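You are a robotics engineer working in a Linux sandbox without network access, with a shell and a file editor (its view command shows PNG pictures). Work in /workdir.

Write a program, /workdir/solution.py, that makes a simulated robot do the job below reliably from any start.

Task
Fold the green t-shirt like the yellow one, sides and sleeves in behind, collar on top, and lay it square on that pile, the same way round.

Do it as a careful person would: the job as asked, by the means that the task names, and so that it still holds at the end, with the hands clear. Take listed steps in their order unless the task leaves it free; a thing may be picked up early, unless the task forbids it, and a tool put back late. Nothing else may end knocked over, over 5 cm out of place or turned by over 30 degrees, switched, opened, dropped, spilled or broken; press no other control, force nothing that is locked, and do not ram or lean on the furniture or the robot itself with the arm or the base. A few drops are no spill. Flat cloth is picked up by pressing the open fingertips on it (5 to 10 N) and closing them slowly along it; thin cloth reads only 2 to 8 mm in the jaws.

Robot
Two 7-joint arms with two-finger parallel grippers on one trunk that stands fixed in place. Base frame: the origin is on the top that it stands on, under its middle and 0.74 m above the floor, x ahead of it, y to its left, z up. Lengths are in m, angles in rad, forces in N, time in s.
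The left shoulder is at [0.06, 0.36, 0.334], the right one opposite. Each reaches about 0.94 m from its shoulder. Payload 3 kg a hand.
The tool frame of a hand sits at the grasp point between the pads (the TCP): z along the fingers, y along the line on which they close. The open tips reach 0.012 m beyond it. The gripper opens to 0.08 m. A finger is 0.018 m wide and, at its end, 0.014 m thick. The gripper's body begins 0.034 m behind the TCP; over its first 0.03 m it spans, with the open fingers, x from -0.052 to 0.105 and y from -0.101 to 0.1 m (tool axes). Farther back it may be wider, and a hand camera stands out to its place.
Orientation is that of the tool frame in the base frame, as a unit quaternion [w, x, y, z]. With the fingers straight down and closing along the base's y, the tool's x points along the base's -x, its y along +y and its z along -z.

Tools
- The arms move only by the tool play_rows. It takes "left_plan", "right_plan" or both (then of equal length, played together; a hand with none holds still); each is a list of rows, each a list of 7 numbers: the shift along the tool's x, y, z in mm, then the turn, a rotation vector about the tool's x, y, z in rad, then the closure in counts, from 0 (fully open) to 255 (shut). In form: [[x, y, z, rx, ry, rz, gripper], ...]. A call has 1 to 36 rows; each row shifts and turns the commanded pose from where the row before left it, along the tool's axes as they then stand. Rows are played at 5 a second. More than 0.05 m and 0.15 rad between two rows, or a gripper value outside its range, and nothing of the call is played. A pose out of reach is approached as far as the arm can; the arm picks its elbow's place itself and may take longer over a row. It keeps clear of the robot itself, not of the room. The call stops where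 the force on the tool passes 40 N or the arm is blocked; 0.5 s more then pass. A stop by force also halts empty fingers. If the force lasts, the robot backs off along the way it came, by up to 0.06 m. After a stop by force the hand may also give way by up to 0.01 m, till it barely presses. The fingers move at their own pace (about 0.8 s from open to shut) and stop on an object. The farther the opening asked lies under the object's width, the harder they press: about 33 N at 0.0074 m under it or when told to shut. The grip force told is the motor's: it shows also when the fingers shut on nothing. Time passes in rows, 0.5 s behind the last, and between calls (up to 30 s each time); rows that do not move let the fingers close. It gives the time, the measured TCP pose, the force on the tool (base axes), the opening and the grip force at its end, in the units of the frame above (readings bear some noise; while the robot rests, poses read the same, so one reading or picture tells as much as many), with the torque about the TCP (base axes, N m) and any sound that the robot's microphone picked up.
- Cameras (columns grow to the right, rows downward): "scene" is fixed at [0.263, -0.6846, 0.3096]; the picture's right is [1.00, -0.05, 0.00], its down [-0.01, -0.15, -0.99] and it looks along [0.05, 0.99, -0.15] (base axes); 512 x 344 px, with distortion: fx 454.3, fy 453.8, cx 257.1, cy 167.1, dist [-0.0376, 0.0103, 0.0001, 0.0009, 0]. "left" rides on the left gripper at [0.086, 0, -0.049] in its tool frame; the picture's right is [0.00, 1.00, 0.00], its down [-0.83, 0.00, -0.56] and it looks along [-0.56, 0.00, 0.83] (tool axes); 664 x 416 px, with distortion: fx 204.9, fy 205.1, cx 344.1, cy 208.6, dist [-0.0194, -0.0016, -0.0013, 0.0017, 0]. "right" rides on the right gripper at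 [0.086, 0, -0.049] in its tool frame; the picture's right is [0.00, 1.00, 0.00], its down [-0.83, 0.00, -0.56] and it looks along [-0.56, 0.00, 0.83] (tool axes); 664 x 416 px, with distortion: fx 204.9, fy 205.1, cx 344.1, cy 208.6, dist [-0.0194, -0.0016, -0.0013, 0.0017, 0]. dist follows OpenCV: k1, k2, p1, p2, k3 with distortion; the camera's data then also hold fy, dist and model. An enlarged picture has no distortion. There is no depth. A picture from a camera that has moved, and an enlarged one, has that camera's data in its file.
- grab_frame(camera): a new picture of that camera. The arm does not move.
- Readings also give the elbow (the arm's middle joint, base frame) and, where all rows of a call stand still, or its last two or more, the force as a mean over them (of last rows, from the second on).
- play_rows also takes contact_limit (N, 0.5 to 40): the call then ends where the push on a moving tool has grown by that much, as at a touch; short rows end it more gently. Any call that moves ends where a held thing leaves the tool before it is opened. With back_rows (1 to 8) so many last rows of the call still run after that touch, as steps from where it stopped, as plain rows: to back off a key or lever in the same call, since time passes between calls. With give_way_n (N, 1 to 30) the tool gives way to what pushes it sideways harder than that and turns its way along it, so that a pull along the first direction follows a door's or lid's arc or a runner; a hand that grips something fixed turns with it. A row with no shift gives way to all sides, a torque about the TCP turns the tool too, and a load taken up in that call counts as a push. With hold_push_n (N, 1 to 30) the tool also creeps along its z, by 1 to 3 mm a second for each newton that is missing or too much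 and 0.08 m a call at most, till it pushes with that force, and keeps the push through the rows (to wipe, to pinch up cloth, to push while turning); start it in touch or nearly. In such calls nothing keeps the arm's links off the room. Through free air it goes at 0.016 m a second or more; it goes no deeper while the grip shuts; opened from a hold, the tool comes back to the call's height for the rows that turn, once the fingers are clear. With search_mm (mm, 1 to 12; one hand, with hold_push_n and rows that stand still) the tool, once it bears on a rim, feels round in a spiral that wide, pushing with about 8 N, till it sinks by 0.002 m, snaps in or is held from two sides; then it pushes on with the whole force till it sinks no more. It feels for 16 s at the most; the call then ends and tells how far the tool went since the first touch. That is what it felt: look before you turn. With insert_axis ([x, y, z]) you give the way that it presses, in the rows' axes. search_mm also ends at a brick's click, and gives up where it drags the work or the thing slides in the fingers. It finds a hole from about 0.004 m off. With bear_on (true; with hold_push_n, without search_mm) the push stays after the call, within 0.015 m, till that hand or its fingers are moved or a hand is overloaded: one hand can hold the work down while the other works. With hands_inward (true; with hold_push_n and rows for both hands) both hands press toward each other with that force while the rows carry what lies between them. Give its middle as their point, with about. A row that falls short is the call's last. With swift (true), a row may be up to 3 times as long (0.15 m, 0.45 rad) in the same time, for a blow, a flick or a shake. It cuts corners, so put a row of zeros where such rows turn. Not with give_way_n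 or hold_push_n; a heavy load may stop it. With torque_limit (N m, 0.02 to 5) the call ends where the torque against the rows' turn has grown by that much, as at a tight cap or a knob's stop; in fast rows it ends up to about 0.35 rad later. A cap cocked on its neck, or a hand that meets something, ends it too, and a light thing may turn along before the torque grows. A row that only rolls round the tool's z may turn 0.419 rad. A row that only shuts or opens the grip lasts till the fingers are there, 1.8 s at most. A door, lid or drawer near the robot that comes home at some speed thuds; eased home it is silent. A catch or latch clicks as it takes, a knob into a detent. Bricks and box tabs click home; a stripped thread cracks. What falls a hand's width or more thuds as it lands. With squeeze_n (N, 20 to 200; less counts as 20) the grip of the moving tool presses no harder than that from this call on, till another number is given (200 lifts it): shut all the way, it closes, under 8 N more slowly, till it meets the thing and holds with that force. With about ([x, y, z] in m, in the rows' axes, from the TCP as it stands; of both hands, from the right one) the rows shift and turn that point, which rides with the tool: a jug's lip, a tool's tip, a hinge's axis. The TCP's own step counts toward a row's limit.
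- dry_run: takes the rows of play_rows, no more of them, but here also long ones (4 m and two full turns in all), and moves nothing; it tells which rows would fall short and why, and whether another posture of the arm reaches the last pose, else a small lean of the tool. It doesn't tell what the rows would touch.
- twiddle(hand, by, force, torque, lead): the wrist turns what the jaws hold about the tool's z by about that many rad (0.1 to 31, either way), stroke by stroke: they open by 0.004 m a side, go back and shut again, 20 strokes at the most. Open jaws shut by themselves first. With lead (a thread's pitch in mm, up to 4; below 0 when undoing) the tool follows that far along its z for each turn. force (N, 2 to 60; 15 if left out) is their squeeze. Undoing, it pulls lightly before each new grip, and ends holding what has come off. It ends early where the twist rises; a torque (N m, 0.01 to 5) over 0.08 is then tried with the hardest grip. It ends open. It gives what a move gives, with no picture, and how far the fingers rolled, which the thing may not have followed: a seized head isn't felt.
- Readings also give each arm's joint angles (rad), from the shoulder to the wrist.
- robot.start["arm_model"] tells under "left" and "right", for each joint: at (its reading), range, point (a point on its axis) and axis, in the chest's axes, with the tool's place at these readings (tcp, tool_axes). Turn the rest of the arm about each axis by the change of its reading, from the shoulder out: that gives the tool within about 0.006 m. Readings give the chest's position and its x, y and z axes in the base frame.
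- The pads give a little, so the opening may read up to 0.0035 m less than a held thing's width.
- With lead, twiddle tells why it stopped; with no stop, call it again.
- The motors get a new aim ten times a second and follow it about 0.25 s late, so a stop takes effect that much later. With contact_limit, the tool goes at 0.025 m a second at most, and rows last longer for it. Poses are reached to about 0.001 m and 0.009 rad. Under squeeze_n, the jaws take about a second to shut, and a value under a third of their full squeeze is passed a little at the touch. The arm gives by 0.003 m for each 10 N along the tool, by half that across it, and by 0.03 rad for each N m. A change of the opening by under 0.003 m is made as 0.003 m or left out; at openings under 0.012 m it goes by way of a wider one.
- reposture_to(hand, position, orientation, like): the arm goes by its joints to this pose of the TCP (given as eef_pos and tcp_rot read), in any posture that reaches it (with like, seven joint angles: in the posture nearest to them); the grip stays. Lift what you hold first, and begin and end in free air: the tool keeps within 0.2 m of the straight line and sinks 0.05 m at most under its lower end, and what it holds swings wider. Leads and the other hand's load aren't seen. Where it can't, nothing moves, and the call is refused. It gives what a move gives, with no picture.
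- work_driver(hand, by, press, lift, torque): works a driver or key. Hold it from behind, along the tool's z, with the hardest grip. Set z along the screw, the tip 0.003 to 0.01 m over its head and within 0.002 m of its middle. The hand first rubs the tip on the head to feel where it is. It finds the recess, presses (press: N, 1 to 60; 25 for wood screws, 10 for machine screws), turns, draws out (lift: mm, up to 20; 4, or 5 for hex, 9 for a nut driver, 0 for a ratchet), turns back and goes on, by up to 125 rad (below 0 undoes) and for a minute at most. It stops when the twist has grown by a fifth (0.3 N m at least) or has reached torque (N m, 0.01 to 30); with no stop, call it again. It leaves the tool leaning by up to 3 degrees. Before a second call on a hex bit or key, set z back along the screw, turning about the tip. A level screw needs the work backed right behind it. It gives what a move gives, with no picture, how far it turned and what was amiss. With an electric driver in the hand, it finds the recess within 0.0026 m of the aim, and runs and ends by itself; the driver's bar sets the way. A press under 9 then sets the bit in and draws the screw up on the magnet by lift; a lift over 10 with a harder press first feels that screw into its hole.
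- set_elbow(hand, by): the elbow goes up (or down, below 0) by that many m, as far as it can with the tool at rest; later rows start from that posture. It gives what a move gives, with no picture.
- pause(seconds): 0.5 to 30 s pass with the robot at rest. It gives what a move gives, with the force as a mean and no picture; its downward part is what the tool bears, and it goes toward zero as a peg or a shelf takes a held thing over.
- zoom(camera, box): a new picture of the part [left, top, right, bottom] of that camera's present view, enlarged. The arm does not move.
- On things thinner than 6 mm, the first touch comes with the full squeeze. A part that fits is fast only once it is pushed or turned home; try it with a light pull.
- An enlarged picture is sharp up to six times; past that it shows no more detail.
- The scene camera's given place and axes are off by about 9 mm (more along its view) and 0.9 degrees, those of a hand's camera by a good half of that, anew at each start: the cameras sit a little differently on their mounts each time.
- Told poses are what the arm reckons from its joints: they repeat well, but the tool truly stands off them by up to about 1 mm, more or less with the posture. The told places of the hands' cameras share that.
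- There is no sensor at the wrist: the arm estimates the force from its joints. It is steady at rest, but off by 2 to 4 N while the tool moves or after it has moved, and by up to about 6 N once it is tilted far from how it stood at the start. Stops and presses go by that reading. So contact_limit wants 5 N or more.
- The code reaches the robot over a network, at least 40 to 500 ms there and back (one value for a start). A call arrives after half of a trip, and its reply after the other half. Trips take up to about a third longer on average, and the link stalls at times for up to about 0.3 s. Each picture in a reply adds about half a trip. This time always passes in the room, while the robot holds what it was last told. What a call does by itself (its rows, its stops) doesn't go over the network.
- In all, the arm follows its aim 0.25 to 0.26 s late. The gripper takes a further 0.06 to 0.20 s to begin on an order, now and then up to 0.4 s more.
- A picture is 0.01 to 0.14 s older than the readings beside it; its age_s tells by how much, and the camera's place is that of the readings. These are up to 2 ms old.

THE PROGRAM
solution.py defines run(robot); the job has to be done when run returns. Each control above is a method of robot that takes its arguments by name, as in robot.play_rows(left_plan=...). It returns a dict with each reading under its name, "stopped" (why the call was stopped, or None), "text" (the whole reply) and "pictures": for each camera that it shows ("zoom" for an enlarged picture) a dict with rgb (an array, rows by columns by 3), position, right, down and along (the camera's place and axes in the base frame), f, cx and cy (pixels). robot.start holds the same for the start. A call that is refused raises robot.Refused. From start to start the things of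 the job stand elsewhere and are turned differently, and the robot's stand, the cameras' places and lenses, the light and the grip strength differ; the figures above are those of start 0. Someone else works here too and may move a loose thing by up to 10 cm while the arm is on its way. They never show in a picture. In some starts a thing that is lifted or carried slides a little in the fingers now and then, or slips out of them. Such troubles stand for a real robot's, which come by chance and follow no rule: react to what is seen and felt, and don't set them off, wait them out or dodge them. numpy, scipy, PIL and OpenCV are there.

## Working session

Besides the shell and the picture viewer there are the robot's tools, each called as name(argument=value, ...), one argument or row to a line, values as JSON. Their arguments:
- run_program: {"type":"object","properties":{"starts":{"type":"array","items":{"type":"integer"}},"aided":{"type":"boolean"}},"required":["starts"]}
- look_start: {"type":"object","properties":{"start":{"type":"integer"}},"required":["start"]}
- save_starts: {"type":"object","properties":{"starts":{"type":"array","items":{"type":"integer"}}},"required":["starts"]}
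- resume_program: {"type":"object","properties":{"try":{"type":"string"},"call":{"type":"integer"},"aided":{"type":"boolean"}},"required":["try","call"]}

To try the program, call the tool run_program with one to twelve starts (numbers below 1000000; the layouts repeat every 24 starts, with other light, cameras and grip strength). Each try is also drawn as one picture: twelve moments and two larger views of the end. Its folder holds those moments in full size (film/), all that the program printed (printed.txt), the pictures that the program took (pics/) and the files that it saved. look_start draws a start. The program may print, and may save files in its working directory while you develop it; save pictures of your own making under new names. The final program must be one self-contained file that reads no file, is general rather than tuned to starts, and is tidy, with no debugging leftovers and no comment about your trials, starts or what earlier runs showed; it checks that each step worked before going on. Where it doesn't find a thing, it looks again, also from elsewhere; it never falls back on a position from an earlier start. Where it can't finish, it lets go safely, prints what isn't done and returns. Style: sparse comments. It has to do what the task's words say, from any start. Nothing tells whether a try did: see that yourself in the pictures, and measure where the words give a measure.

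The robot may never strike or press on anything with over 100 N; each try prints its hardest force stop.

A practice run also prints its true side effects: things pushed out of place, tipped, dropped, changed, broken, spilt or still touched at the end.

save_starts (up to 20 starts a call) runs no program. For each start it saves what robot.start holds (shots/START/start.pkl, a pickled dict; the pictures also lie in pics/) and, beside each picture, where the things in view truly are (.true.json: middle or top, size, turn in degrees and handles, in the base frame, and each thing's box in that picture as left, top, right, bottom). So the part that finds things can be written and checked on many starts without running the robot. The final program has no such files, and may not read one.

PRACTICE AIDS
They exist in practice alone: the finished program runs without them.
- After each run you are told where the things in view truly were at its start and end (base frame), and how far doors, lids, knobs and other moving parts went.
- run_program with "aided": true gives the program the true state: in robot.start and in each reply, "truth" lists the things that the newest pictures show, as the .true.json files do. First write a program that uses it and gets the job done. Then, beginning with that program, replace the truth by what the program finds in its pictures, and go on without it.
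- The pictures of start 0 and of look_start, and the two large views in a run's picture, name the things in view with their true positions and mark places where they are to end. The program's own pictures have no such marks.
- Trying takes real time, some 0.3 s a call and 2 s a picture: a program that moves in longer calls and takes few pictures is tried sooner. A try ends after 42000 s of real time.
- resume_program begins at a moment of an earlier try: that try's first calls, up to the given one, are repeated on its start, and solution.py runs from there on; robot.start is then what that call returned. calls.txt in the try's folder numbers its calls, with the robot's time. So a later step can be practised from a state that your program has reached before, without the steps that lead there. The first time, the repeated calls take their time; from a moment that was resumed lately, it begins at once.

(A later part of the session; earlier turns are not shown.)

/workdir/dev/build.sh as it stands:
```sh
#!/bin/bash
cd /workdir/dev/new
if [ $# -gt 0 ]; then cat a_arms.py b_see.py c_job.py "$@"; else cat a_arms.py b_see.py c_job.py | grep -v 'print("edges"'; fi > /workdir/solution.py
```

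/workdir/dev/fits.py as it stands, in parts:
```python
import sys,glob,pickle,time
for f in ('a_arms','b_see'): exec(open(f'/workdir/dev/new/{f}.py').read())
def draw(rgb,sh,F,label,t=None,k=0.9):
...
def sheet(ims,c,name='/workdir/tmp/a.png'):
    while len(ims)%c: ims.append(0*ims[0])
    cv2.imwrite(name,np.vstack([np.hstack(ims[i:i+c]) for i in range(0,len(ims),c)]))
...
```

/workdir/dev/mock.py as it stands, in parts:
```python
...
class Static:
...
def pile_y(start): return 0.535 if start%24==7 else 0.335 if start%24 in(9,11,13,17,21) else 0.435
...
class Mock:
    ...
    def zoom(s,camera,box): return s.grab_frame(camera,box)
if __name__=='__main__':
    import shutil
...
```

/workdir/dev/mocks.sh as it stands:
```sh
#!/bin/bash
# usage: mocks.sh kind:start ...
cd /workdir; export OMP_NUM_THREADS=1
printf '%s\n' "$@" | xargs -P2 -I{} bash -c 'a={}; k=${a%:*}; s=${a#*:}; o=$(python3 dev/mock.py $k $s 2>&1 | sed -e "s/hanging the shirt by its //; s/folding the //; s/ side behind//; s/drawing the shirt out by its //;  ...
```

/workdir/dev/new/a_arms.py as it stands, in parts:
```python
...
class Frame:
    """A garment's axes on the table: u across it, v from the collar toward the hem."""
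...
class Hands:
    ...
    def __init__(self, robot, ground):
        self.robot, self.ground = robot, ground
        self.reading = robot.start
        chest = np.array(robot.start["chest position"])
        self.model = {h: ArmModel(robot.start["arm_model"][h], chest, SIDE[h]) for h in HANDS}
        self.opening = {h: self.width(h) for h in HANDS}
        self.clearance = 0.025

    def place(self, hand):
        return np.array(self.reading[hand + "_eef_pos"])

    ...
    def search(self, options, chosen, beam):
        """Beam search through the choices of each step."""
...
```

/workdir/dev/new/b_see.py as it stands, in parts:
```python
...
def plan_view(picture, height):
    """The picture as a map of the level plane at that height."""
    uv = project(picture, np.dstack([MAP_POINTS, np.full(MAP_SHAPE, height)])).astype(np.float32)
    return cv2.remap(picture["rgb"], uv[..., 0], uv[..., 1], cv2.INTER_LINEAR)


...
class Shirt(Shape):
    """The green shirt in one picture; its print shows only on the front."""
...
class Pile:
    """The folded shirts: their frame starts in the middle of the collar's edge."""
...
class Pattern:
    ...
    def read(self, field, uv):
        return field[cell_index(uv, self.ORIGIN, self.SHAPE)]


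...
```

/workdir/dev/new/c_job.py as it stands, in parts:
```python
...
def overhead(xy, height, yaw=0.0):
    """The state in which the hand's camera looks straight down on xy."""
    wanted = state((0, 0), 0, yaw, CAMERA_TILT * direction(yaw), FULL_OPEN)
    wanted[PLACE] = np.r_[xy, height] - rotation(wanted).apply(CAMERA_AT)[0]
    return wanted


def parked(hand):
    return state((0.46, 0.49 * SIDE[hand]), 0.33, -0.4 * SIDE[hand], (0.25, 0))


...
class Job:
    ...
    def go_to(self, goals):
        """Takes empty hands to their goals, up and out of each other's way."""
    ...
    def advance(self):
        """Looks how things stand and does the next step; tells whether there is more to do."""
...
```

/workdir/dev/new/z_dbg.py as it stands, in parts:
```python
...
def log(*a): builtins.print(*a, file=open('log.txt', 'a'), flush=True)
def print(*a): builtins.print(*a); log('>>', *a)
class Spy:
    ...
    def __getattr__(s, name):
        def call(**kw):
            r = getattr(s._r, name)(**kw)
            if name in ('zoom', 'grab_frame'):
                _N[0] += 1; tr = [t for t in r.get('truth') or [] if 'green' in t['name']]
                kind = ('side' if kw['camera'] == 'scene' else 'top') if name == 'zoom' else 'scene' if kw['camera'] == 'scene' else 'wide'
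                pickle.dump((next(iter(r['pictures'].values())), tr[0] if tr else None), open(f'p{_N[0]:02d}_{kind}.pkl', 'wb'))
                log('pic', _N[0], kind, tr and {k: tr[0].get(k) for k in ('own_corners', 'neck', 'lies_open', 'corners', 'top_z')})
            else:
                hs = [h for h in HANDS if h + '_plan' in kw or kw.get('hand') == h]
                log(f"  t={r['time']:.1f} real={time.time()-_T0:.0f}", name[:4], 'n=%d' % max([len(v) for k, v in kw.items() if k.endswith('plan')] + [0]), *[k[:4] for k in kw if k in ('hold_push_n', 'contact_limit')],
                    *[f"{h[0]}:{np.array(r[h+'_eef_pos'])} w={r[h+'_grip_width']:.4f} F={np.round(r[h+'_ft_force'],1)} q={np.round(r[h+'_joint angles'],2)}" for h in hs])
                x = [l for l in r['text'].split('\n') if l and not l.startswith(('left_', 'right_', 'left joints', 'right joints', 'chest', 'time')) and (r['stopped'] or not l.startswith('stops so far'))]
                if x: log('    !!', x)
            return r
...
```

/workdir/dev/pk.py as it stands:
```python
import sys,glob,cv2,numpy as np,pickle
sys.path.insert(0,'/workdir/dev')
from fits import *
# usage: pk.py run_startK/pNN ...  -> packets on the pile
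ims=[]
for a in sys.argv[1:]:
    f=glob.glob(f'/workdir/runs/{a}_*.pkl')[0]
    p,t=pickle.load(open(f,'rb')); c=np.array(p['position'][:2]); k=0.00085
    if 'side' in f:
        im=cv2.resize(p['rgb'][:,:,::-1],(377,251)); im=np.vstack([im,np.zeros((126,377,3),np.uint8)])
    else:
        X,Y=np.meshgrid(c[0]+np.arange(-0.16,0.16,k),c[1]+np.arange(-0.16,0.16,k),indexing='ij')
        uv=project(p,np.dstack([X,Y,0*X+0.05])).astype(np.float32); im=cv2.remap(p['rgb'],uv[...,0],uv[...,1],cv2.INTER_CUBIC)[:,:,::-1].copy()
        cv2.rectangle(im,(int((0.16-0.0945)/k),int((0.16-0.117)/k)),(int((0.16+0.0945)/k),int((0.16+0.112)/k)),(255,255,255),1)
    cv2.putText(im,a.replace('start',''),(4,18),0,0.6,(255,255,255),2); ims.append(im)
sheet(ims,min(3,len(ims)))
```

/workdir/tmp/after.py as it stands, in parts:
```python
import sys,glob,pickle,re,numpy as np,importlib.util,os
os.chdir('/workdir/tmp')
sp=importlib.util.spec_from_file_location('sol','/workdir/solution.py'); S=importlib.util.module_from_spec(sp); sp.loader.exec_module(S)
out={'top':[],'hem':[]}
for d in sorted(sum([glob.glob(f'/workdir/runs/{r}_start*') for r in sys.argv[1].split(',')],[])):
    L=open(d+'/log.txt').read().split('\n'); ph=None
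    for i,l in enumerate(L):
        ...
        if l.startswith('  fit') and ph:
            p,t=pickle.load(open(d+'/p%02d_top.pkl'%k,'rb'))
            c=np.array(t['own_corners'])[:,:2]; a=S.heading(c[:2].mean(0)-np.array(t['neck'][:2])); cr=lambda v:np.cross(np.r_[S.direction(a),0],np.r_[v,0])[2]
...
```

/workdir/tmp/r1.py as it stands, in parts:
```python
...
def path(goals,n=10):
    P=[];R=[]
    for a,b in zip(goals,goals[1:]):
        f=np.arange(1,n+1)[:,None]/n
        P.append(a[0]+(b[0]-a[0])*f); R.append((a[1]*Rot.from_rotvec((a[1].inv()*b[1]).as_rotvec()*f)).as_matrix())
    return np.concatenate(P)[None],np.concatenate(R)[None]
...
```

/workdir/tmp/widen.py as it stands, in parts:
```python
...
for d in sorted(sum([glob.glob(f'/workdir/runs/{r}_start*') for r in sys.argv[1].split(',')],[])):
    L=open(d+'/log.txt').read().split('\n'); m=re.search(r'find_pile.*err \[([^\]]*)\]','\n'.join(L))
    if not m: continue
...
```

```bash
cd /workdir; cat > dev/decide.py <<'E'
import sys,glob,pickle,re,os,importlib.util,numpy as np,io,contextlib
sys.path.insert(0,'/workdir/dev'); from mock import Mock,Static,pile_y
os.chdir('/workdir/tmp')
src=''.join(open(f'/workdir/dev/new/{f}.py').read() for f in ('a_arms','b_see','c_job'))
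import types; S=types.ModuleType('S'); exec(src,S.__dict__)
class Stop(Exception): pass
def decide(d,k,start,held,folded=0,angle=None):
    L=open(d+'/log.txt').read(); err=np.array(re.search(r'find_pile.*err \[([^\]]*)\]',L)[1].split(),float)
    m=Mock(S,start,Static(0)); j=S.Job(m); j.front=0.518
    P=S.Pile.__new__(S.Pile); P.height,P.length,P.width=0.044,0.219,0.182; P.centre=np.array([0.322,pile_y(start)]); P.frame=S.Frame(P.centre-[0.11,0],0.02); j.pile=P
    j.go_to({'left':S.overhead((0.35,j.middle),0.55),'right':S.parked('right')})
    p,t=pickle.load(open(d+'/p%02d_top.pkl'%k,'rb')); sh=S.Shirt(S.plan_view({**p,'position':np.array(p['position'])-err},0.005),P)
    j.look=lambda *a:sh; j.check_pile=lambda:None; j.ends_held=held; j.sides_folded=folded; j.strip_angle=angle
    c=np.array(t['own_corners']+[t['neck']])[:,:2]
    def pinch(hands,h):
        import traceback; names=[f.name for f in traceback.extract_stack()]
        what=[n for n in names if n.startswith(('hold_','fold_','draw_'))][0]
        def near(h):
            dd=np.linalg.norm(c-j.hands.place(h)[:2],axis=1); return f"{h[0]}:{'h0 h1 s2 s3 nk'.split()[dd.argmin()]}({dd.min()*100:.0f})"
        raise Stop(what[5:]+' '+' '.join(near(h) for h in hands))
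    j.pinch=pinch
    try:
        with contextlib.redirect_stdout(io.StringIO()): j.advance()
    except Stop as e: return str(e)
    except S.Trouble as e: return 'TROUBLE '+str(e)
if __name__=='__main__':
    want=sys.argv[2].split(',')
    for d in sorted(sum([glob.glob(f'/workdir/runs/{r}_start*') for r in sys.argv[1].split(',')],[])):
        start=int(d.split('start')[1]); ph='heap'; out=[]
        for l in open(d+'/log.txt'):
            if l.startswith('pic') and ' top' in l: k=int(l.split()[1])
            if l.startswith('>>'): ph=l.split()[-1] if 'hanging' in l or 'drawing' in l else None
            if l.startswith('  fit') and ph:
                if ph in want: out.append(f"{k} {ph}->"+decide(d,k,start,[ph] if ph in('top','hem') else []))
                ph=None
        if out: print(d[14:].replace('start',''),' | '.join(out),flush=True)
E
export OMP_NUM_THREADS=1; (python3 dev/decide.py 020,018 heap,tips > tmp/d1.txt 2>&1 &  python3 dev/decide.py 021 heap,tips,top,hem > tmp/d2.txt 2>&1; wait); cat tmp/d1.txt tmp/d2.txt | cut -c1-420
```

```text
018_0 4 heap->out r:s3(3) | 8 tips->out r:s3(1)
018_1 4 heap->out r:s3(3) | 8 tips->top l:s2(3) r:s3(4)
018_10 4 heap->out r:s3(3) | 8 tips->top l:s2(1) r:s3(3)
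018_11 4 heap->out r:s3(3)
018_14 4 heap->out r:s3(3) | 8 tips->top l:s2(3) r:s3(3)
018_2 4 heap->out r:s3(3) | 8 tips->top l:s2(3) r:s3(3)
018_22 4 heap->out r:s3(3) | 8 tips->top l:s2(4) r:s3(4)
018_3 4 heap->out r:s3(3) | 8 tips->out l:s2(2)
018_4 4 heap->out r:s3(3) | 8 tips->top l:s2(3) r:s3(4)
018_5 4 heap->out r:s3(3) | 8 tips->top l:s2(3) r:s3(3) | 21 tips->hem l:h1(2) r:h0(3)
018_7 4 heap->out r:s3(3) | 8 tips->top l:s2(3) r:s3(3)
018_9 4 heap->out r:s3(3) | 13 tips->top l:s2(4) r:s3(3)
020_11 4 heap->out r:s3(3) | 7 tips->top l:s2(5) r:s3(4)
020_12 4 heap->out r:s3(3) | 7 tips->top l:s2(3) r:s3(3)
020_13 4 heap->out r:s3(3) | 7 tips->top l:s2(3) r:s3(4)
020_14 4 heap->out r:s3(3) | 7 tips->top l:s2(3) r:s3(2) | 18 tips->out r:s3(3)
020_15 4 heap->out r:s3(3) | 7 tips->top l:s2(1) r:s3(6)
020_16 4 heap->out r:s3(3) | 7 tips->out r:s3(3) | 17 tips->top l:s2(1) r:s3(4)
020_5 4 heap->out r:s3(3) | 7 tips->top l:s2(2) r:s3(3) | 15 tips->out l:h0(1)
020_6 4 heap->out r:s3(3) | 7 tips->top l:s2(3) r:s3(3)
020_7 4 heap->out r:s3(3) | 7 tips->top l:s2(2) r:s3(4)
020_8 4 heap->out r:s3(3) | 7 tips->out r:s3(3)
020_9 4 heap->out r:s3(3)
021_17 4 heap->out r:s3(4) | 7 tips->out r:s3(4) | 8 top->hem l:h0(3) r:h1(3) | 10 hem->first_side l:h0(6) r:nk(8)
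021_18 4 heap->out r:s3(3) | 7 tips->out l:s2(7) | 8 top->out l:h1(5) | 10 hem->out l:s2(3) | 14 tips->out l:nk(6) | 15 top->hem l:h0(6) r:h1(8)
021_19 4 heap->out r:s3(4) | 7 tips->out r:s3(3) | 8 top->hem l:h0(4) r:h1(4) | 10 hem->out r:s3(3) | 14 tips->hem l:h0(2) r:h1(4)
021_20 4 heap->out r:s3(3) | 7 tips->top l:s2(3) r:s3(4) | 8 top->hem l:h1(4) r:h0(4) | 10 hem->first_side l:nk(8) r:h1(7) | 26 tips->out r:s3(3)
021_21 4 heap->out r:s3(4) | 7 tips->out r:s3(3) | 8 top->hem l:h0(4) r:h1(5) | 10 hem->top l:s2(4) r:s3(3) | 12 hem->top l:s2(3) r:s3(3) | 13 top->first_side l:s2(9) r:h1(6) | 18 tips->out r:s2(3)
021_23 4 heap->out r:s3(3) | 8 tips->hem l:h0(4) r:h1(4) | 9 top->hem l:h0(4) r:h1(4) | 11 hem->out l:s2(4) | 16 tips->top l:s2(3) r:s3(5)
021_24 4 heap->out r:s3(3) | 7 tips->out r:s3(1) | 8 top->hem l:h0(4) r:h1(4) | 10 hem->first_side l:nk(7) r:h1(7) | 16 tips->out l:nk(4)
021_29 4 heap->out r:s3(3) | 7 tips->top l:s2(3) r:s3(3) | 8 top->hem l:h1(4) r:h0(4) | 10 hem->first_side l:nk(8) r:h1(6) | 26 tips->out l:nk(1)
021_31 4 heap->out r:s3(3) | 10 tips->out r:s3(3) | 11 top->top l:s3(3) r:s2(7) | 12 top->hem l:h0(3) r:h1(3) | 14 hem->first_side l:nk(8) r:h1(6)
021_33 4 heap->out r:s3(4) | 7 tips->out r:s3(3) | 8 top->hem l:h0(7) r:h1(6) | 10 hem->out r:s3(6) | 11 top->hem l:h0(5) r:h1(5) | 13 hem->out r:s3(3) | 14 top->hem l:h0(5) r:h1(5) | 16 hem->out r:s3(4)
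021_38 4 heap->out r:s3(3) | 7 tips->top l:s2(6) r:s3(4) | 8 top->out r:s3(5)
021_40 4 heap->out r:s3(3) | 7 tips->out r:s3(3) | 8 top->hem l:h0(4) r:h1(4) | 10 hem->out r:s3(3) | 14 tips->top l:s2(3) r:s3(3)
```

```bash
cd /workdir; mkdir -p dev/v22; cp dev/new/*.py dev/v22/; dev/build.sh z_dbg.py; python3 -m py_compile solution.py && dev/mocks.sh far:7 far:17 | cut -c1-250
```

```text
== far:17: first;second;pile;2 edges [-0.001 -0.024  0.004  0.004] size [-0.005 -0.027] collar 0.001 0.00 1 bulges [0.005 0.002 0.005] angle -0.065;not done: it is not square on the pile; it is not the size of the others; its collar is not in the mid
  find_pile [0.322 0.335] a 0.000 h 0.046 size 0.229 0.194 err [-0.001 -0.006  0.001] front 0.518
   infeasible:  repos 1
== far:7: first;second;pile;2 edges [-0.014 -0.021  0.004 -0.   ] size [-0.017 -0.028] collar -0.009 0.80 7 bulges [0.004 0.002 0.009] angle 0.019;not done: it is not the size of the others;start 7 sim 107 real 15 ;
  find_pile [0.322 0.535] a -0.000 h 0.046 size 0.228 0.194 err [-0.001 -0.001  0.003] front 0.520
   infeasible:  repos 0
```

```bash
cd /workdir; ls runs | tail -20 | tr '\n' ' '; tail -4 solution.py
```

```text
021_start31 021_start33 021_start38 021_start40 m_start0 m_start1 m_start11 m_start13 m_start14 m_start15 m_start17 m_start2 m_start22 m_start3 m_start31 m_start4 m_start5 m_start7 m_start8 m_start9     return _trail(self, choices, *a)
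Job.trail = trail
LEFT_FIRST = (26, 28, 35)
LAST_START, TIME_LIMIT = 0, 330
```

run_program(
  starts=[26,28,35,42,43,45,47,48,55,57,62,64],
  aided=true,
)

```text
start 26: the program ran to its end; ended at 384 s after 131 calls; force stops 0; side effects: none; picture: runs/022_start26/film.png
truly, at the start (base frame, m): green t-shirt middle [0.321, 0.067, 0.022], its own corners (two of the hem, then the upper outer ends) [[0.362, 0.105, 0.003], [0.319, 0.06, 0.002], [0.271, 0.116, 0.001], [0.398, -0.029, 0.002]], the middle of its top edge [0.288, 0.02, 0.002], 22% lying open; folded yellow t-shirt middle [0.319, 0.435, 0.031], turned 91.0 degrees; folded cream t-shirt middle [0.32, 0.443, 0.01], turned 89.0 degrees
truly, at the end (base frame, m): green t-shirt middle [0.378, 0.027, 0.01], its own corners (two of the hem, then the upper outer ends) [[0.438, -0.181, 0.004], [0.256, -0.043, 0.002], [0.463, 0.19, 0.001], [0.209, -0.026, 0.014]], the middle of its top edge [0.362, 0.185, 0.005], 49% lying open; folded yellow t-shirt middle [0.319, 0.435, 0.031], turned 91.0 degrees; folded cream t-shirt middle [0.32, 0.443, 0.01], turned 89.0 degrees
drawing the shirt out by its tips
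drawing the shirt out by its tips
drawing the shirt out by its tips
drawing the shirt out by its tips
not done: the shirt is not folded and not on the pile

start 28: the program ran to its end; ended at 344 s after 117 calls; force stops 2, the hardest at 51 N; side effects: none; picture: runs/022_start28/film.png
truly, at the start (base frame, m): green t-shirt middle [0.274, 0.058, 0.022], its own corners (two of the hem, then the upper outer ends) [[0.329, 0.066, 0.003], [0.269, 0.054, 0.002], [0.26, 0.127, 0.001], [0.284, -0.064, 0.002]], the middle of its top edge [0.22, 0.038, 0.002], 22% lying open; folded yellow t-shirt middle [0.319, 0.435, 0.031], turned 91.0 degrees; folded cream t-shirt middle [0.32, 0.444, 0.01], turned 89.0 degrees
truly, at the end (base frame, m): green t-shirt middle [0.406, 0.021, 0.009], its own corners (two of the hem, then the upper outer ends) [[0.345, -0.216, 0.002], [0.442, -0.195, 0.002], [0.383, 0.145, 0.009], [0.469, 0.106, 0.005]], the middle of its top edge [0.41, 0.215, 0.002], 48% lying open; folded yellow t-shirt middle [0.318, 0.435, 0.031], turned 91.0 degrees; folded cream t-shirt middle [0.319, 0.443, 0.01], turned 89.0 degrees
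drawing the shirt out by its tips
drawing the shirt out by its tips
setback: the cloth slipped out of the fingers
drawing the shirt out by its tips
hanging the shirt by its top
folding the first side behind
folding the second side behind
not done: the shirt is not folded and not on the pile

start 35: the program ran to its end; ended at 346 s after 121 calls; force stops 0; side effects: none; picture: runs/022_start35/film.png
truly, at the start (base frame, m): green t-shirt middle [0.323, -0.105, 0.022], its own corners (two of the hem, then the upper outer ends) [[0.376, -0.086, 0.003], [0.319, -0.11, 0.002], [0.296, -0.04, 0.001], [0.356, -0.223, 0.001]], the middle of its top edge [0.274, -0.135, 0.002], 22% lying open
truly, at the end (base frame, m): green t-shirt middle [0.317, -0.033, 0.006], its own corners (two of the hem, then the upper outer ends) [[0.496, -0.176, 0.001], [0.508, 0.107, 0.001], [0.221, 0.15, 0.001], [0.235, -0.212, 0.001]], the middle of its top edge [0.125, -0.037, 0.002], 85% lying open; folded yellow t-shirt middle [0.319, 0.335, 0.031], turned 91.0 degrees; folded cream t-shirt middle [0.319, 0.343, 0.01], turned 89.0 degrees
drawing the shirt out by its tips
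drawing the shirt out by its tips
drawing the shirt out by its tips
hanging the shirt by its top
hanging the shirt by its hem
not done: the shirt is not folded and not on the pile

start 42: the program ran to its end; ended at 266 s after 91 calls; force stops 1, the hardest at 53 N; side effects: none; picture: runs/022_start42/film.png
truly, at the start (base frame, m): green t-shirt middle [0.27, -0.004, 0.022], its own corners (two of the hem, then the upper outer ends) [[0.326, -0.002, 0.003], [0.264, -0.007, 0.002], [0.265, 0.066, 0.001], [0.265, -0.127, 0.002]], the middle of its top edge [0.214, -0.018, 0.002], 22% lying open; folded yellow t-shirt middle [0.319, 0.435, 0.031], turned 91.0 degrees; folded cream t-shirt middle [0.32, 0.444, 0.01], turned 89.0 degrees
truly, at the end (base frame, m): green t-shirt middle [0.329, 0.431, 0.056], its own corners (two of the hem, then the upper outer ends) [[0.256, 0.372, 0.047], [0.248, 0.471, 0.046], [0.264, 0.403, 0.052], [0.276, 0.432, 0.048]], the middle of its top edge [0.215, 0.438, 0.043], 29% lying open; folded yellow t-shirt middle [0.318, 0.435, 0.031], turned 91.0 degrees; folded cream t-shirt middle [0.319, 0.443, 0.01], turned 89.0 degrees
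drawing the shirt out by its tips
hanging the shirt by its top
hanging the shirt by its hem
folding the first side behind
folding the second side behind
folding the shirt across and onto the pile
edges [0.01  0.009 0.003 0.005] size [0.006 0.007] collar 0.010 0.96 0 bulges [0.004 0.006 0.008] angle 0.050
edges [0.01  0.007 0.003 0.005] size [0.006 0.005] collar 0.011 0.92 0 bulges [0.005 0.002 0.005] angle 0.016
done: the shirt lies folded on the pile

start 43: the program ran to its end; ended at 384 s after 115 calls; force stops 0; side effects: none; picture: runs/022_start43/film.png
truly, at the start (base frame, m): green t-shirt middle [0.198, 0.065, 0.022], its own corners (two of the hem, then the upper outer ends) [[0.253, 0.066, 0.003], [0.191, 0.062, 0.002], [0.192, 0.135, 0.001], [0.192, -0.058, 0.002]], the middle of its top edge [0.141, 0.052, 0.002], 22% lying open; folded yellow t-shirt middle [0.319, 0.435, 0.031], turned 91.0 degrees; folded cream t-shirt middle [0.32, 0.444, 0.01], turned 89.0 degrees
truly, at the end (base frame, m): green t-shirt middle [0.378, 0.001, 0.006], its own corners (two of the hem, then the upper outer ends) [[0.467, 0.252, 0.009], [0.286, 0.066, 0.012], [0.454, -0.231, 0.004], [0.177, 0.086, 0.001]], the middle of its top edge [0.303, -0.144, 0.002], 63% lying open; folded yellow t-shirt middle [0.318, 0.435, 0.031], turned 91.0 degrees; folded cream t-shirt middle [0.319, 0.443, 0.01], turned 89.0 degrees
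drawing the shirt out by its tips
hanging the shirt by its top
hanging the shirt by its hem
folding the first side behind
drawing the shirt out by its tips
drawing the shirt out by its tips
not done: the shirt is not folded and not on the pile

start 45: the program ran to its end; ended at 268 s after 100 calls; force stops 1, the hardest at 51 N; side effects: none; picture: runs/022_start45/film.png
truly, at the start (base frame, m): green t-shirt middle [0.26, -0.08, 0.022], its own corners (two of the hem, then the upper outer ends) [[0.31, -0.055, 0.003], [0.256, -0.086, 0.002], [0.226, -0.018, 0.001], [0.307, -0.194, 0.002]], the middle of its top edge [0.215, -0.116, 0.002], 22% lying open; folded yellow t-shirt middle [0.319, 0.335, 0.031], turned 91.0 degrees
truly, at the end (base frame, m): green t-shirt middle [0.325, 0.342, 0.056], its own corners (two of the hem, then the upper outer ends) [[0.247, 0.268, 0.046], [0.242, 0.397, 0.046], [0.285, 0.348, 0.048], [0.279, 0.4, 0.068]], the middle of its top edge [0.212, 0.351, 0.043], 28% lying open; folded yellow t-shirt middle [0.319, 0.335, 0.031], turned 91.0 degrees; folded cream t-shirt middle [0.319, 0.344, 0.01], turned 89.0 degrees
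drawing the shirt out by its tips
hanging the shirt by its top
hanging the shirt by its hem
folding the first side behind
folding the second side behind
folding the shirt across and onto the pile
edges [ 0.008  0.014  0.017 -0.001] size [0.018 0.006] collar 0.013 0.92 0 bulges [0.006 0.004 0.015] angle 0.044
edges [0.008 0.014 0.017 0.001] size [0.019 0.008] collar 0.016 0.93 0 bulges [0.006 0.005 0.013] angle 0.040
done: the shirt lies folded on the pile

start 47: the program ran to its end; ended at 288 s after 100 calls; force stops 1, the hardest at 50 N; side effects: none; picture: runs/022_start47/film.png
truly, at the start (base frame, m): green t-shirt middle [0.231, 0.056, 0.022], its own corners (two of the hem, then the upper outer ends) [[0.278, 0.086, 0.003], [0.228, 0.05, 0.002], [0.19, 0.113, 0.001], [0.291, -0.052, 0.002]], the middle of its top edge [0.19, 0.015, 0.002], 21% lying open; folded yellow t-shirt middle [0.319, 0.435, 0.031], turned 91.0 degrees; folded cream t-shirt middle [0.32, 0.443, 0.01], turned 89.0 degrees
truly, at the end (base frame, m): green t-shirt middle [0.325, 0.43, 0.056], its own corners (two of the hem, then the upper outer ends) [[0.229, 0.377, 0.05], [0.223, 0.466, 0.05], [0.304, 0.389, 0.06], [0.279, 0.412, 0.046]], the middle of its top edge [0.216, 0.447, 0.047], 25% lying open; folded yellow t-shirt middle [0.318, 0.435, 0.031], turned 91.0 degrees; folded cream t-shirt middle [0.319, 0.443, 0.01], turned 89.0 degrees
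drawing the shirt out by its tips
hanging the shirt by its top
hanging the shirt by its hem
folding the first side behind
folding the second side behind
folding the shirt across and onto the pile
edges [-0.002  0.009 -0.001 -0.003] size [-0.009 -0.001] collar 0.015 0.80 0 bulges [0.003 0.002 0.007] angle 0.016
edges [ 0.001  0.009 -0.002 -0.001] size [-0.009  0.001] collar 0.012 0.82 0 bulges [0.003 0.003 0.006] angle 0.026
done: the shirt lies folded on the pile

start 48: the program ran to its end; ended at 301 s after 98 calls; force stops 2, the hardest at 54 N; side effects: none; picture: runs/022_start48/film.png
truly, at the start (base frame, m): green t-shirt middle [0.216, 0.018, 0.022], its own corners (two of the hem, then the upper outer ends) [[0.268, 0.04, 0.003], [0.212, 0.013, 0.002], [0.185, 0.081, 0.001], [0.258, -0.098, 0.002]], the middle of its top edge [0.17, -0.016, 0.002], 22% lying open; folded yellow t-shirt middle [0.319, 0.435, 0.031], turned 91.0 degrees; folded cream t-shirt middle [0.32, 0.444, 0.01], turned 89.0 degrees
truly, at the end (base frame, m): green t-shirt middle [0.333, 0.435, 0.057], its own corners (two of the hem, then the upper outer ends) [[0.275, 0.332, 0.006], [0.254, 0.46, 0.043], [0.294, 0.431, 0.049], [0.311, 0.417, 0.062]], the middle of its top edge [0.22, 0.445, 0.043], 28% lying open; folded yellow t-shirt middle [0.318, 0.435, 0.031], turned 91.0 degrees; folded cream t-shirt middle [0.319, 0.443, 0.01], turned 89.0 degrees
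drawing the shirt out by its tips
hanging the shirt by its top
hanging the shirt by its hem
folding the first side behind
folding the second side behind
folding the shirt across and onto the pile
edges [0.02  0.004 0.01  0.002] size [ 0.023 -0.001] collar 0.014 0.91 0 bulges [0.014 0.003 0.014] angle 0.002
edges [0.02  0.003 0.008 0.004] size [0.021 0.   ] collar 0.015 0.95 0 bulges [0.013 0.002 0.01 ] angle 0.003
done: the shirt lies folded on the pile

start 55: the program ran to its end; ended at 341 s after 108 calls; force stops 1, the hardest at 58 N; side effects: none; picture: runs/022_start55/film.png
truly, at the start (base frame, m): green t-shirt middle [0.251, 0.119, 0.022], its own corners (two of the hem, then the upper outer ends) [[0.301, 0.144, 0.003], [0.247, 0.113, 0.002], [0.216, 0.18, 0.001], [0.299, 0.006, 0.002]], the middle of its top edge [0.206, 0.083, 0.002], 22% lying open; folded yellow t-shirt middle [0.319, 0.535, 0.031], turned 91.0 degrees; folded cream t-shirt middle [0.319, 0.544, 0.01], turned 89.0 degrees
truly, at the end (base frame, m): green t-shirt middle [0.31, 0.003, 0.005], its own corners (two of the hem, then the upper outer ends) [[0.515, -0.145, 0.002], [0.507, 0.157, 0.002], [0.21, 0.179, 0.001], [0.232, -0.16, 0.001]], the middle of its top edge [0.113, -0.003, 0.002], 89% lying open; folded yellow t-shirt middle [0.319, 0.535, 0.031], turned 91.0 degrees; folded cream t-shirt middle [0.319, 0.543, 0.01], turned 89.0 degrees
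drawing the shirt out by its tips
hanging the shirt by its top
hanging the shirt by its hem
drawing the shirt out by its tips
hanging the shirt by its top
hanging the shirt by its hem
not done: the shirt is not folded and not on the pile

start 57: the program ran to its end; ended at 326 s after 117 calls; force stops 9, the hardest at 57 N; side effects: none; picture: runs/022_start57/film.png
truly, at the start (base frame, m): green t-shirt middle [0.22, -0.069, 0.022], its own corners (two of the hem, then the upper outer ends) [[0.264, -0.035, 0.003], [0.217, -0.076, 0.002], [0.174, -0.016, 0.001], [0.288, -0.172, 0.002]], the middle of its top edge [0.183, -0.114, 0.002], 22% lying open; folded yellow t-shirt middle [0.319, 0.335, 0.031], turned 91.0 degrees
truly, at the end (base frame, m): green t-shirt middle [0.324, 0.331, 0.056], its own corners (two of the hem, then the upper outer ends) [[0.239, 0.259, 0.045], [0.242, 0.37, 0.05], [0.287, 0.311, 0.054], [0.272, 0.376, 0.066]], the middle of its top edge [0.214, 0.336, 0.044], 27% lying open; folded yellow t-shirt middle [0.319, 0.335, 0.031], turned 91.0 degrees; folded cream t-shirt middle [0.32, 0.343, 0.01], turned 89.0 degrees
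drawing the shirt out by its tips
hanging the shirt by its top
hanging the shirt by its hem
folding the first side behind
folding the second side behind
setback: a move was cut short
folding the second side behind
folding the shirt across and onto the pile
edges [ 0.008  0.01   0.008 -0.002] size [0.009 0.001] collar 0.001 0.91 0 bulges [0.005 0.002 0.008] angle -0.046
edges [0.007 0.01  0.01  0.   ] size [0.01  0.003] collar 0.001 0.89 0 bulges [0.004 0.002 0.01 ] angle -0.051
done: the shirt lies folded on the pile

start 62: the program ran to its end; ended at 267 s after 91 calls; force stops 0; side effects: none; picture: runs/022_start62/film.png
truly, at the start (base frame, m): green t-shirt middle [0.294, 0.079, 0.022], its own corners (two of the hem, then the upper outer ends) [[0.341, 0.108, 0.003], [0.291, 0.073, 0.002], [0.253, 0.136, 0.001], [0.352, -0.03, 0.002]], the middle of its top edge [0.253, 0.038, 0.002], 22% lying open; folded yellow t-shirt middle [0.319, 0.435, 0.031], turned 91.0 degrees; folded cream t-shirt middle [0.32, 0.443, 0.01], turned 89.0 degrees
truly, at the end (base frame, m): green t-shirt middle [0.331, 0.428, 0.055], its own corners (two of the hem, then the upper outer ends) [[0.249, 0.32, 0.051], [0.234, 0.484, 0.045], [0.283, 0.364, 0.058], [0.289, 0.403, 0.065]], the middle of its top edge [0.217, 0.432, 0.043], 28% lying open; folded yellow t-shirt middle [0.318, 0.435, 0.031], turned 91.0 degrees; folded cream t-shirt middle [0.319, 0.443, 0.01], turned 89.0 degrees
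drawing the shirt out by its tips
hanging the shirt by its top
hanging the shirt by its hem
folding the first side behind
folding the second side behind
folding the shirt across and onto the pile
edges [ 0.017  0.007 -0.004  0.005] size [0.005 0.005] collar 0.008 0.95 0 bulges [0.008 0.004 0.006] angle 0.065
edges [ 0.016  0.007 -0.004  0.006] size [0.005 0.006] collar 0.008 0.94 0 bulges [0.006 0.002 0.007] angle 0.072
done: the shirt lies folded on the pile

start 64: the program ran to its end; ended at 269 s after 94 calls; force stops 4, the hardest at 72 N; side effects: none; picture: runs/022_start64/film.png
truly, at the start (base frame, m): green t-shirt middle [0.217, 0.079, 0.022], its own corners (two of the hem, then the upper outer ends) [[0.268, 0.101, 0.003], [0.212, 0.074, 0.002], [0.186, 0.142, 0.001], [0.257, -0.037, 0.002]], the middle of its top edge [0.17, 0.046, 0.002], 22% lying open; folded yellow t-shirt middle [0.319, 0.435, 0.031], turned 91.0 degrees; folded cream t-shirt middle [0.32, 0.443, 0.01], turned 89.0 degrees
truly, at the end (base frame, m): green t-shirt middle [0.323, 0.44, 0.055], its own corners (two of the hem, then the upper outer ends) [[0.239, 0.377, 0.045], [0.232, 0.526, 0.045], [0.272, 0.423, 0.061], [0.267, 0.481, 0.053]], the middle of its top edge [0.214, 0.436, 0.044], 28% lying open; folded yellow t-shirt middle [0.318, 0.435, 0.031], turned 91.0 degrees; folded cream t-shirt middle [0.319, 0.443, 0.01], turned 89.0 degrees
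drawing the shirt out by its tips
hanging the shirt by its top
hanging the shirt by its hem
folding the first side behind
folding the second side behind
folding the shirt across and onto the pile
edges [ 0.002  0.01   0.018 -0.002] size [0.013 0.001] collar -0.002 0.85 0 bulges [0.008 0.002 0.009] angle 0.003
edges [0.002 0.008 0.018 0.   ] size [0.013 0.001] collar -0.005 0.87 0 bulges [0.008 0.002 0.009] angle 0.005
done: the shirt lies folded on the pile
```

```bash
cd /workdir; python3 tmp/widen.py 022; args=""; for s in 42 45 47 48 57 62 64; do f=$(ls runs/022_start$s/p*_top.pkl | tail -1); args="$args 022_start$s/$(basename $f | cut -c1-3)"; done; sed -i 's/sheet(ims,min(3,len(ims)))/sheet(ims,min(4,len(ims)))/' dev/pk.py; python3 dev/pk.py $args
```

```text
022_42 nk-1 1stR [87 90 91 91] [109 109 108 102] | 2nd [61 64 71 75] [84 85 78 73] a0.06 wL/R 62/68 44/48
022_45 nk+1 1stL [74 73 74 73] [92 92 85 77] | 2nd [78 81 90 85] [ 89 112 108  93] a-0.05 wL/R 67/67 62/62
022_47 nk-1 1stR [82 84 85 89] [103 104 102  95] | 2nd [72 72 72 72] [76 75 70 65] a0.02 wL/R 70/69 66/63
022_48 nk-1 1stR [82 83 85 88] [102 123 124 105] | 2nd [67 69 70 69] [86 86 72 67] a0.07 wL/R 70/62 64/42
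022_57 nk+1 1stL [83 84 84 85] [99 96 92 89] | 2nd [71 73 76 79] [96 96 91 80] a-0.06 wL/R 78/70 59/59
022_62 nk-1 1stR [80 82 84 87] [110 109 105  96] | 2nd [69 70 72 73] [85 84 79 70] a0.10 wL/R 79/73 69/50
022_64 nk+1 1stL [76 75 78 79] [ 99 103  97  88] | 2nd [76 80 81 82] [95 95 93 83] a-0.01 wL/R 67/67 48/61
```

View /workdir/tmp/a.png

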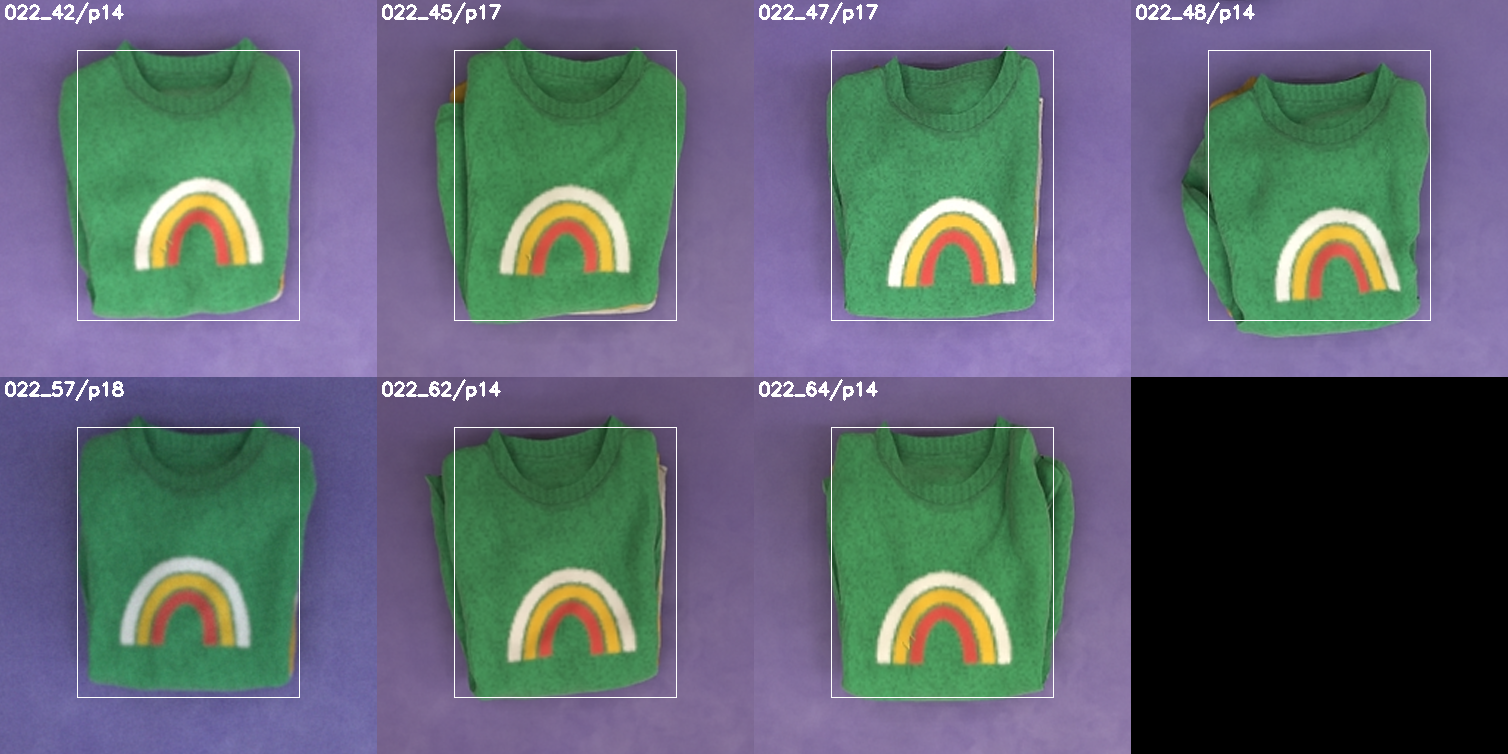

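```bash
cd /workdir; args=""; for s in 45 47 57; do for f in $(ls runs/022_start$s/p*_side.pkl); do args="$args 022_start$s/$(basename $f | cut -c1-3)"; done; done; python3 - $args <<'E'
import sys,glob,pickle,cv2,numpy as np
sys.path.insert(0,'/workdir/dev')
from fits import sheet
ims=[]
for a in sys.argv[1:]:
    p,t=pickle.load(open(glob.glob(f'/workdir/runs/{a}_*.pkl')[0],'rb')); im=cv2.resize(p['rgb'][:,:,::-1],(390,260))
    cv2.putText(im,a[9:],(4,18),0,0.6,(255,255,255),2); ims.append(im); print(a,t['own_corners'],t['neck'])
sheet(ims,4)
E
```

```text
022_start45/p13 [[0.365, -0.029, 0.047], [0.435, -0.05, 0.049], [0.406, -0.067, 0.093], [0.476, -0.027, 0.126]] [0.428, -0.008, 0.041]
022_start45/p14 [[0.398, -0.051, 0.118], [0.409, 0.061, 0.111], [0.428, 0.004, 0.152], [0.388, 0.068, 0.191]] [0.376, 0.022, 0.114]
022_start45/p15 [[0.209, 0.277, 0.091], [0.213, 0.397, 0.088], [0.231, 0.345, 0.125], [0.197, 0.403, 0.174]] [0.177, 0.363, 0.096]
022_start45/p18 [[0.247, 0.268, 0.046], [0.242, 0.397, 0.046], [0.285, 0.348, 0.048], [0.279, 0.4, 0.068]] [0.212, 0.351, 0.043]
022_start47/p13 [[0.436, 0.028, 0.049], [0.371, 0.015, 0.041], [0.445, 0.002, 0.136], [0.412, 0.04, 0.089]] [0.397, -0.019, 0.044]
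022_start47/p14 [[0.405, 0.011, 0.111], [0.399, 0.106, 0.111], [0.389, 0.012, 0.205], [0.422, 0.04, 0.152]] [0.369, 0.077, 0.115]
022_start47/p15 [[0.219, 0.397, 0.087], [0.209, 0.473, 0.086], [0.212, 0.396, 0.182], [0.247, 0.416, 0.129]] [0.188, 0.462, 0.096]
022_start47/p18 [[0.229, 0.377, 0.05], [0.223, 0.466, 0.05], [0.304, 0.389, 0.06], [0.279, 0.412, 0.046]] [0.216, 0.447, 0.047]
022_start57/p14 [[0.347, -0.045, 0.035], [0.419, -0.028, 0.054], [0.376, -0.059, 0.095], [0.438, -0.025, 0.131]] [0.413, 0.004, 0.035]
022_start57/p15 [[0.401, -0.063, 0.103], [0.393, 0.028, 0.123], [0.421, -0.022, 0.164], [0.388, 0.04, 0.192]] [0.369, 0.011, 0.108]
022_start57/p16 [[0.211, 0.266, 0.075], [0.207, 0.374, 0.097], [0.229, 0.315, 0.135], [0.203, 0.381, 0.163]] [0.185, 0.348, 0.087]
022_start57/p19 [[0.239, 0.259, 0.045], [0.242, 0.37, 0.05], [0.287, 0.311, 0.054], [0.272, 0.376, 0.066]] [0.214, 0.336, 0.044]
```

View /workdir/tmp/a.png

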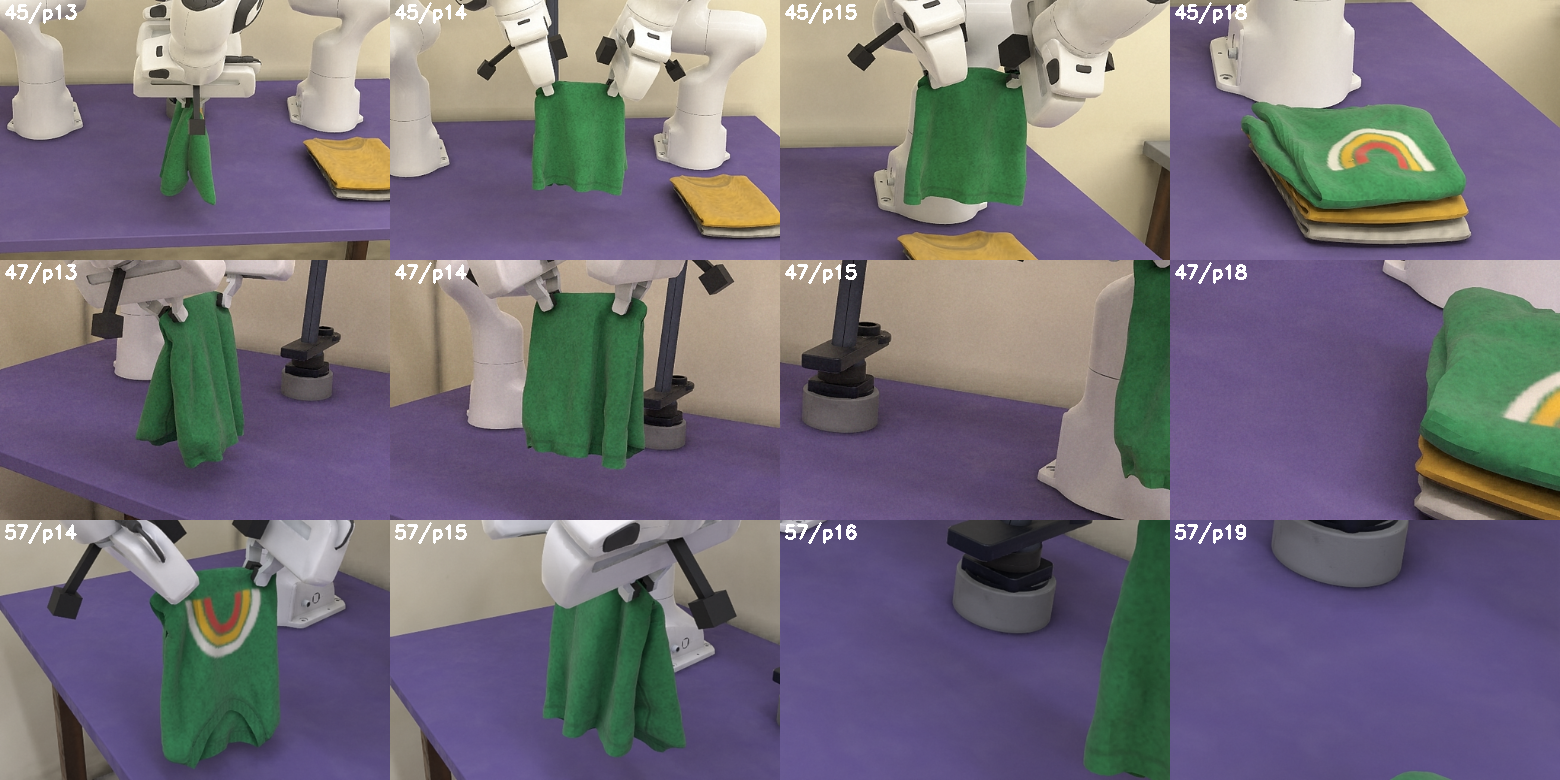

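```bash
cd /workdir; python3 dev/tops2.py 022 26,35,28 "2:16" 0.66 7; for s in 26 35 28; do echo "== $s"; grep -E "^>>|  trail|^  fit|^pic" runs/022_start$s/log.txt | sed -e 's/{.*//; s/ spans.*//; s/>> //; s/drawing the shirt out by its //; s/^pic \([0-9]*\) .*/#\1/; s/\[ *[-0-9. ]*\] //; s/, \[[-0-9., ]*\]//g; s/0\./\./g' | tr '\n' ' ' | cut -c1-1300; echo; done
```

```text
== 26
#1 #2 #3 #4   fit A.032 p.17 q.15 t.00 s.26 h.32 c.00 -.34 len .382 tips   trail left [(15, 'l'), (25, 'r'), (45, 'l')] #5   trail right [(0, 'r')] #6 #7   fit A.095 p.00 q.39 t.91 s.39 h.13 c.00 .73 len .298 tips   trail right [(np.int64(0), 'r'), (np.int64(15), 'r'), (np.int64(30), 'l')] #8   trail left [(0, 'l')] #9 #10   fit A.082 p.00 q.34 t.90 s.37 h.00 c.00 .77 len .265 tips   trail right [(np.int64(0), 'r'), (np.int64(15), 'r'), (np.int64(30), 'l')] #11   trail left [(0, 'l')] #12 #13   fit A.089 p.00 q.42 t.91 s.42 h.20 c.00 .85 len .284 tips   trail right [(np.int64(0), 'r'), (np.int64(15), 'r'), (np.int64(30), 'l')] #14   trail left [(0, 'l')] #15   trail right [(0, 'r')] #16 not done: the shirt is not folded and not on the pile 

== 35
#1 #2 #3 #4   fit A.032 p.15 q.15 t.00 s.17 h.38 c.00 2.70 len .413 tips   trail left [(15, 'l'), (25, 'r'), (45, 'l')] #5   trail right [(0, 'r')] #6   trail left [(0, 'l')] #7 #8   fit A.083 p.00 q.38 t.28 s.47 h.62 c.00 1.78 len .412 tips   trail right [(np.int64(0), 'r'), (np.int64(15), 'l'), (np.int64(30), 'r')] #9   trail left [(0, 'l')] #10   trail right [(0, 'r')] #11 #12   fit A.069 p.00 q.25 t.33 s.42 h.20 c.00 2.00 len .374 tips   trail left [(np.int64(0), 'l'), (np.int64(15), 'l'), (np.int64(30), 'r')] #13   trail right [(0, 'r')] #14 #15   fit A.096 p1.12 q.67 t.90 s.38 h.15 c.89 -.91 len .310 hanging the shirt by its top #16   fit A.105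 p.65 q.62 t.01 s.86 h.75 c.11 -.01 len .412 hanging the shirt by its hem not done: the shirt is not folded and not on the pile 

== 28
#1 #2 #3 #4   fit A.032 p.15 q.15 t.00 s.29 h.23 c.00 -2.21 len .400 tips   trail left [(15, 'l'), (25, 'r'), (45, 'l')] #5   trail right [(0, 'r')] #6 #7   fit A.076 p.00 q.31 t.40 s.47 h.35 c.00 1.98 len .396 tips   trail left [(np.int64(0), 'l'), (np.int64(15), 'l'), (np.int64(30), 'r')] #8   trail right [(0, 'r')] #9   trail left [(0, 'l')] #10 setback: the cloth slipped out of the fingers #11   fit A.043 p.11 q.27 t.00 s.54 h.61 c.00 2.24 len .422 tips   trail right [(0, 'r'), (15, 'l'), (30, 'r')] #12 #13   fit A.087 p1.14 q.74 t.94 s.48 h.17 c.81 -.92 len .297 hanging the shirt by its top #14   fit A.122 p1.08 q.88 t.95 s.85 h.55 c.88 .00 len .403 folding the first side behind #15   fit A.106 p1.07 q.00 t.00 s.10 h.00 c.92 -1.64 len .424 folding the second side behind not done: the shirt is not folded and not on the pile 
```

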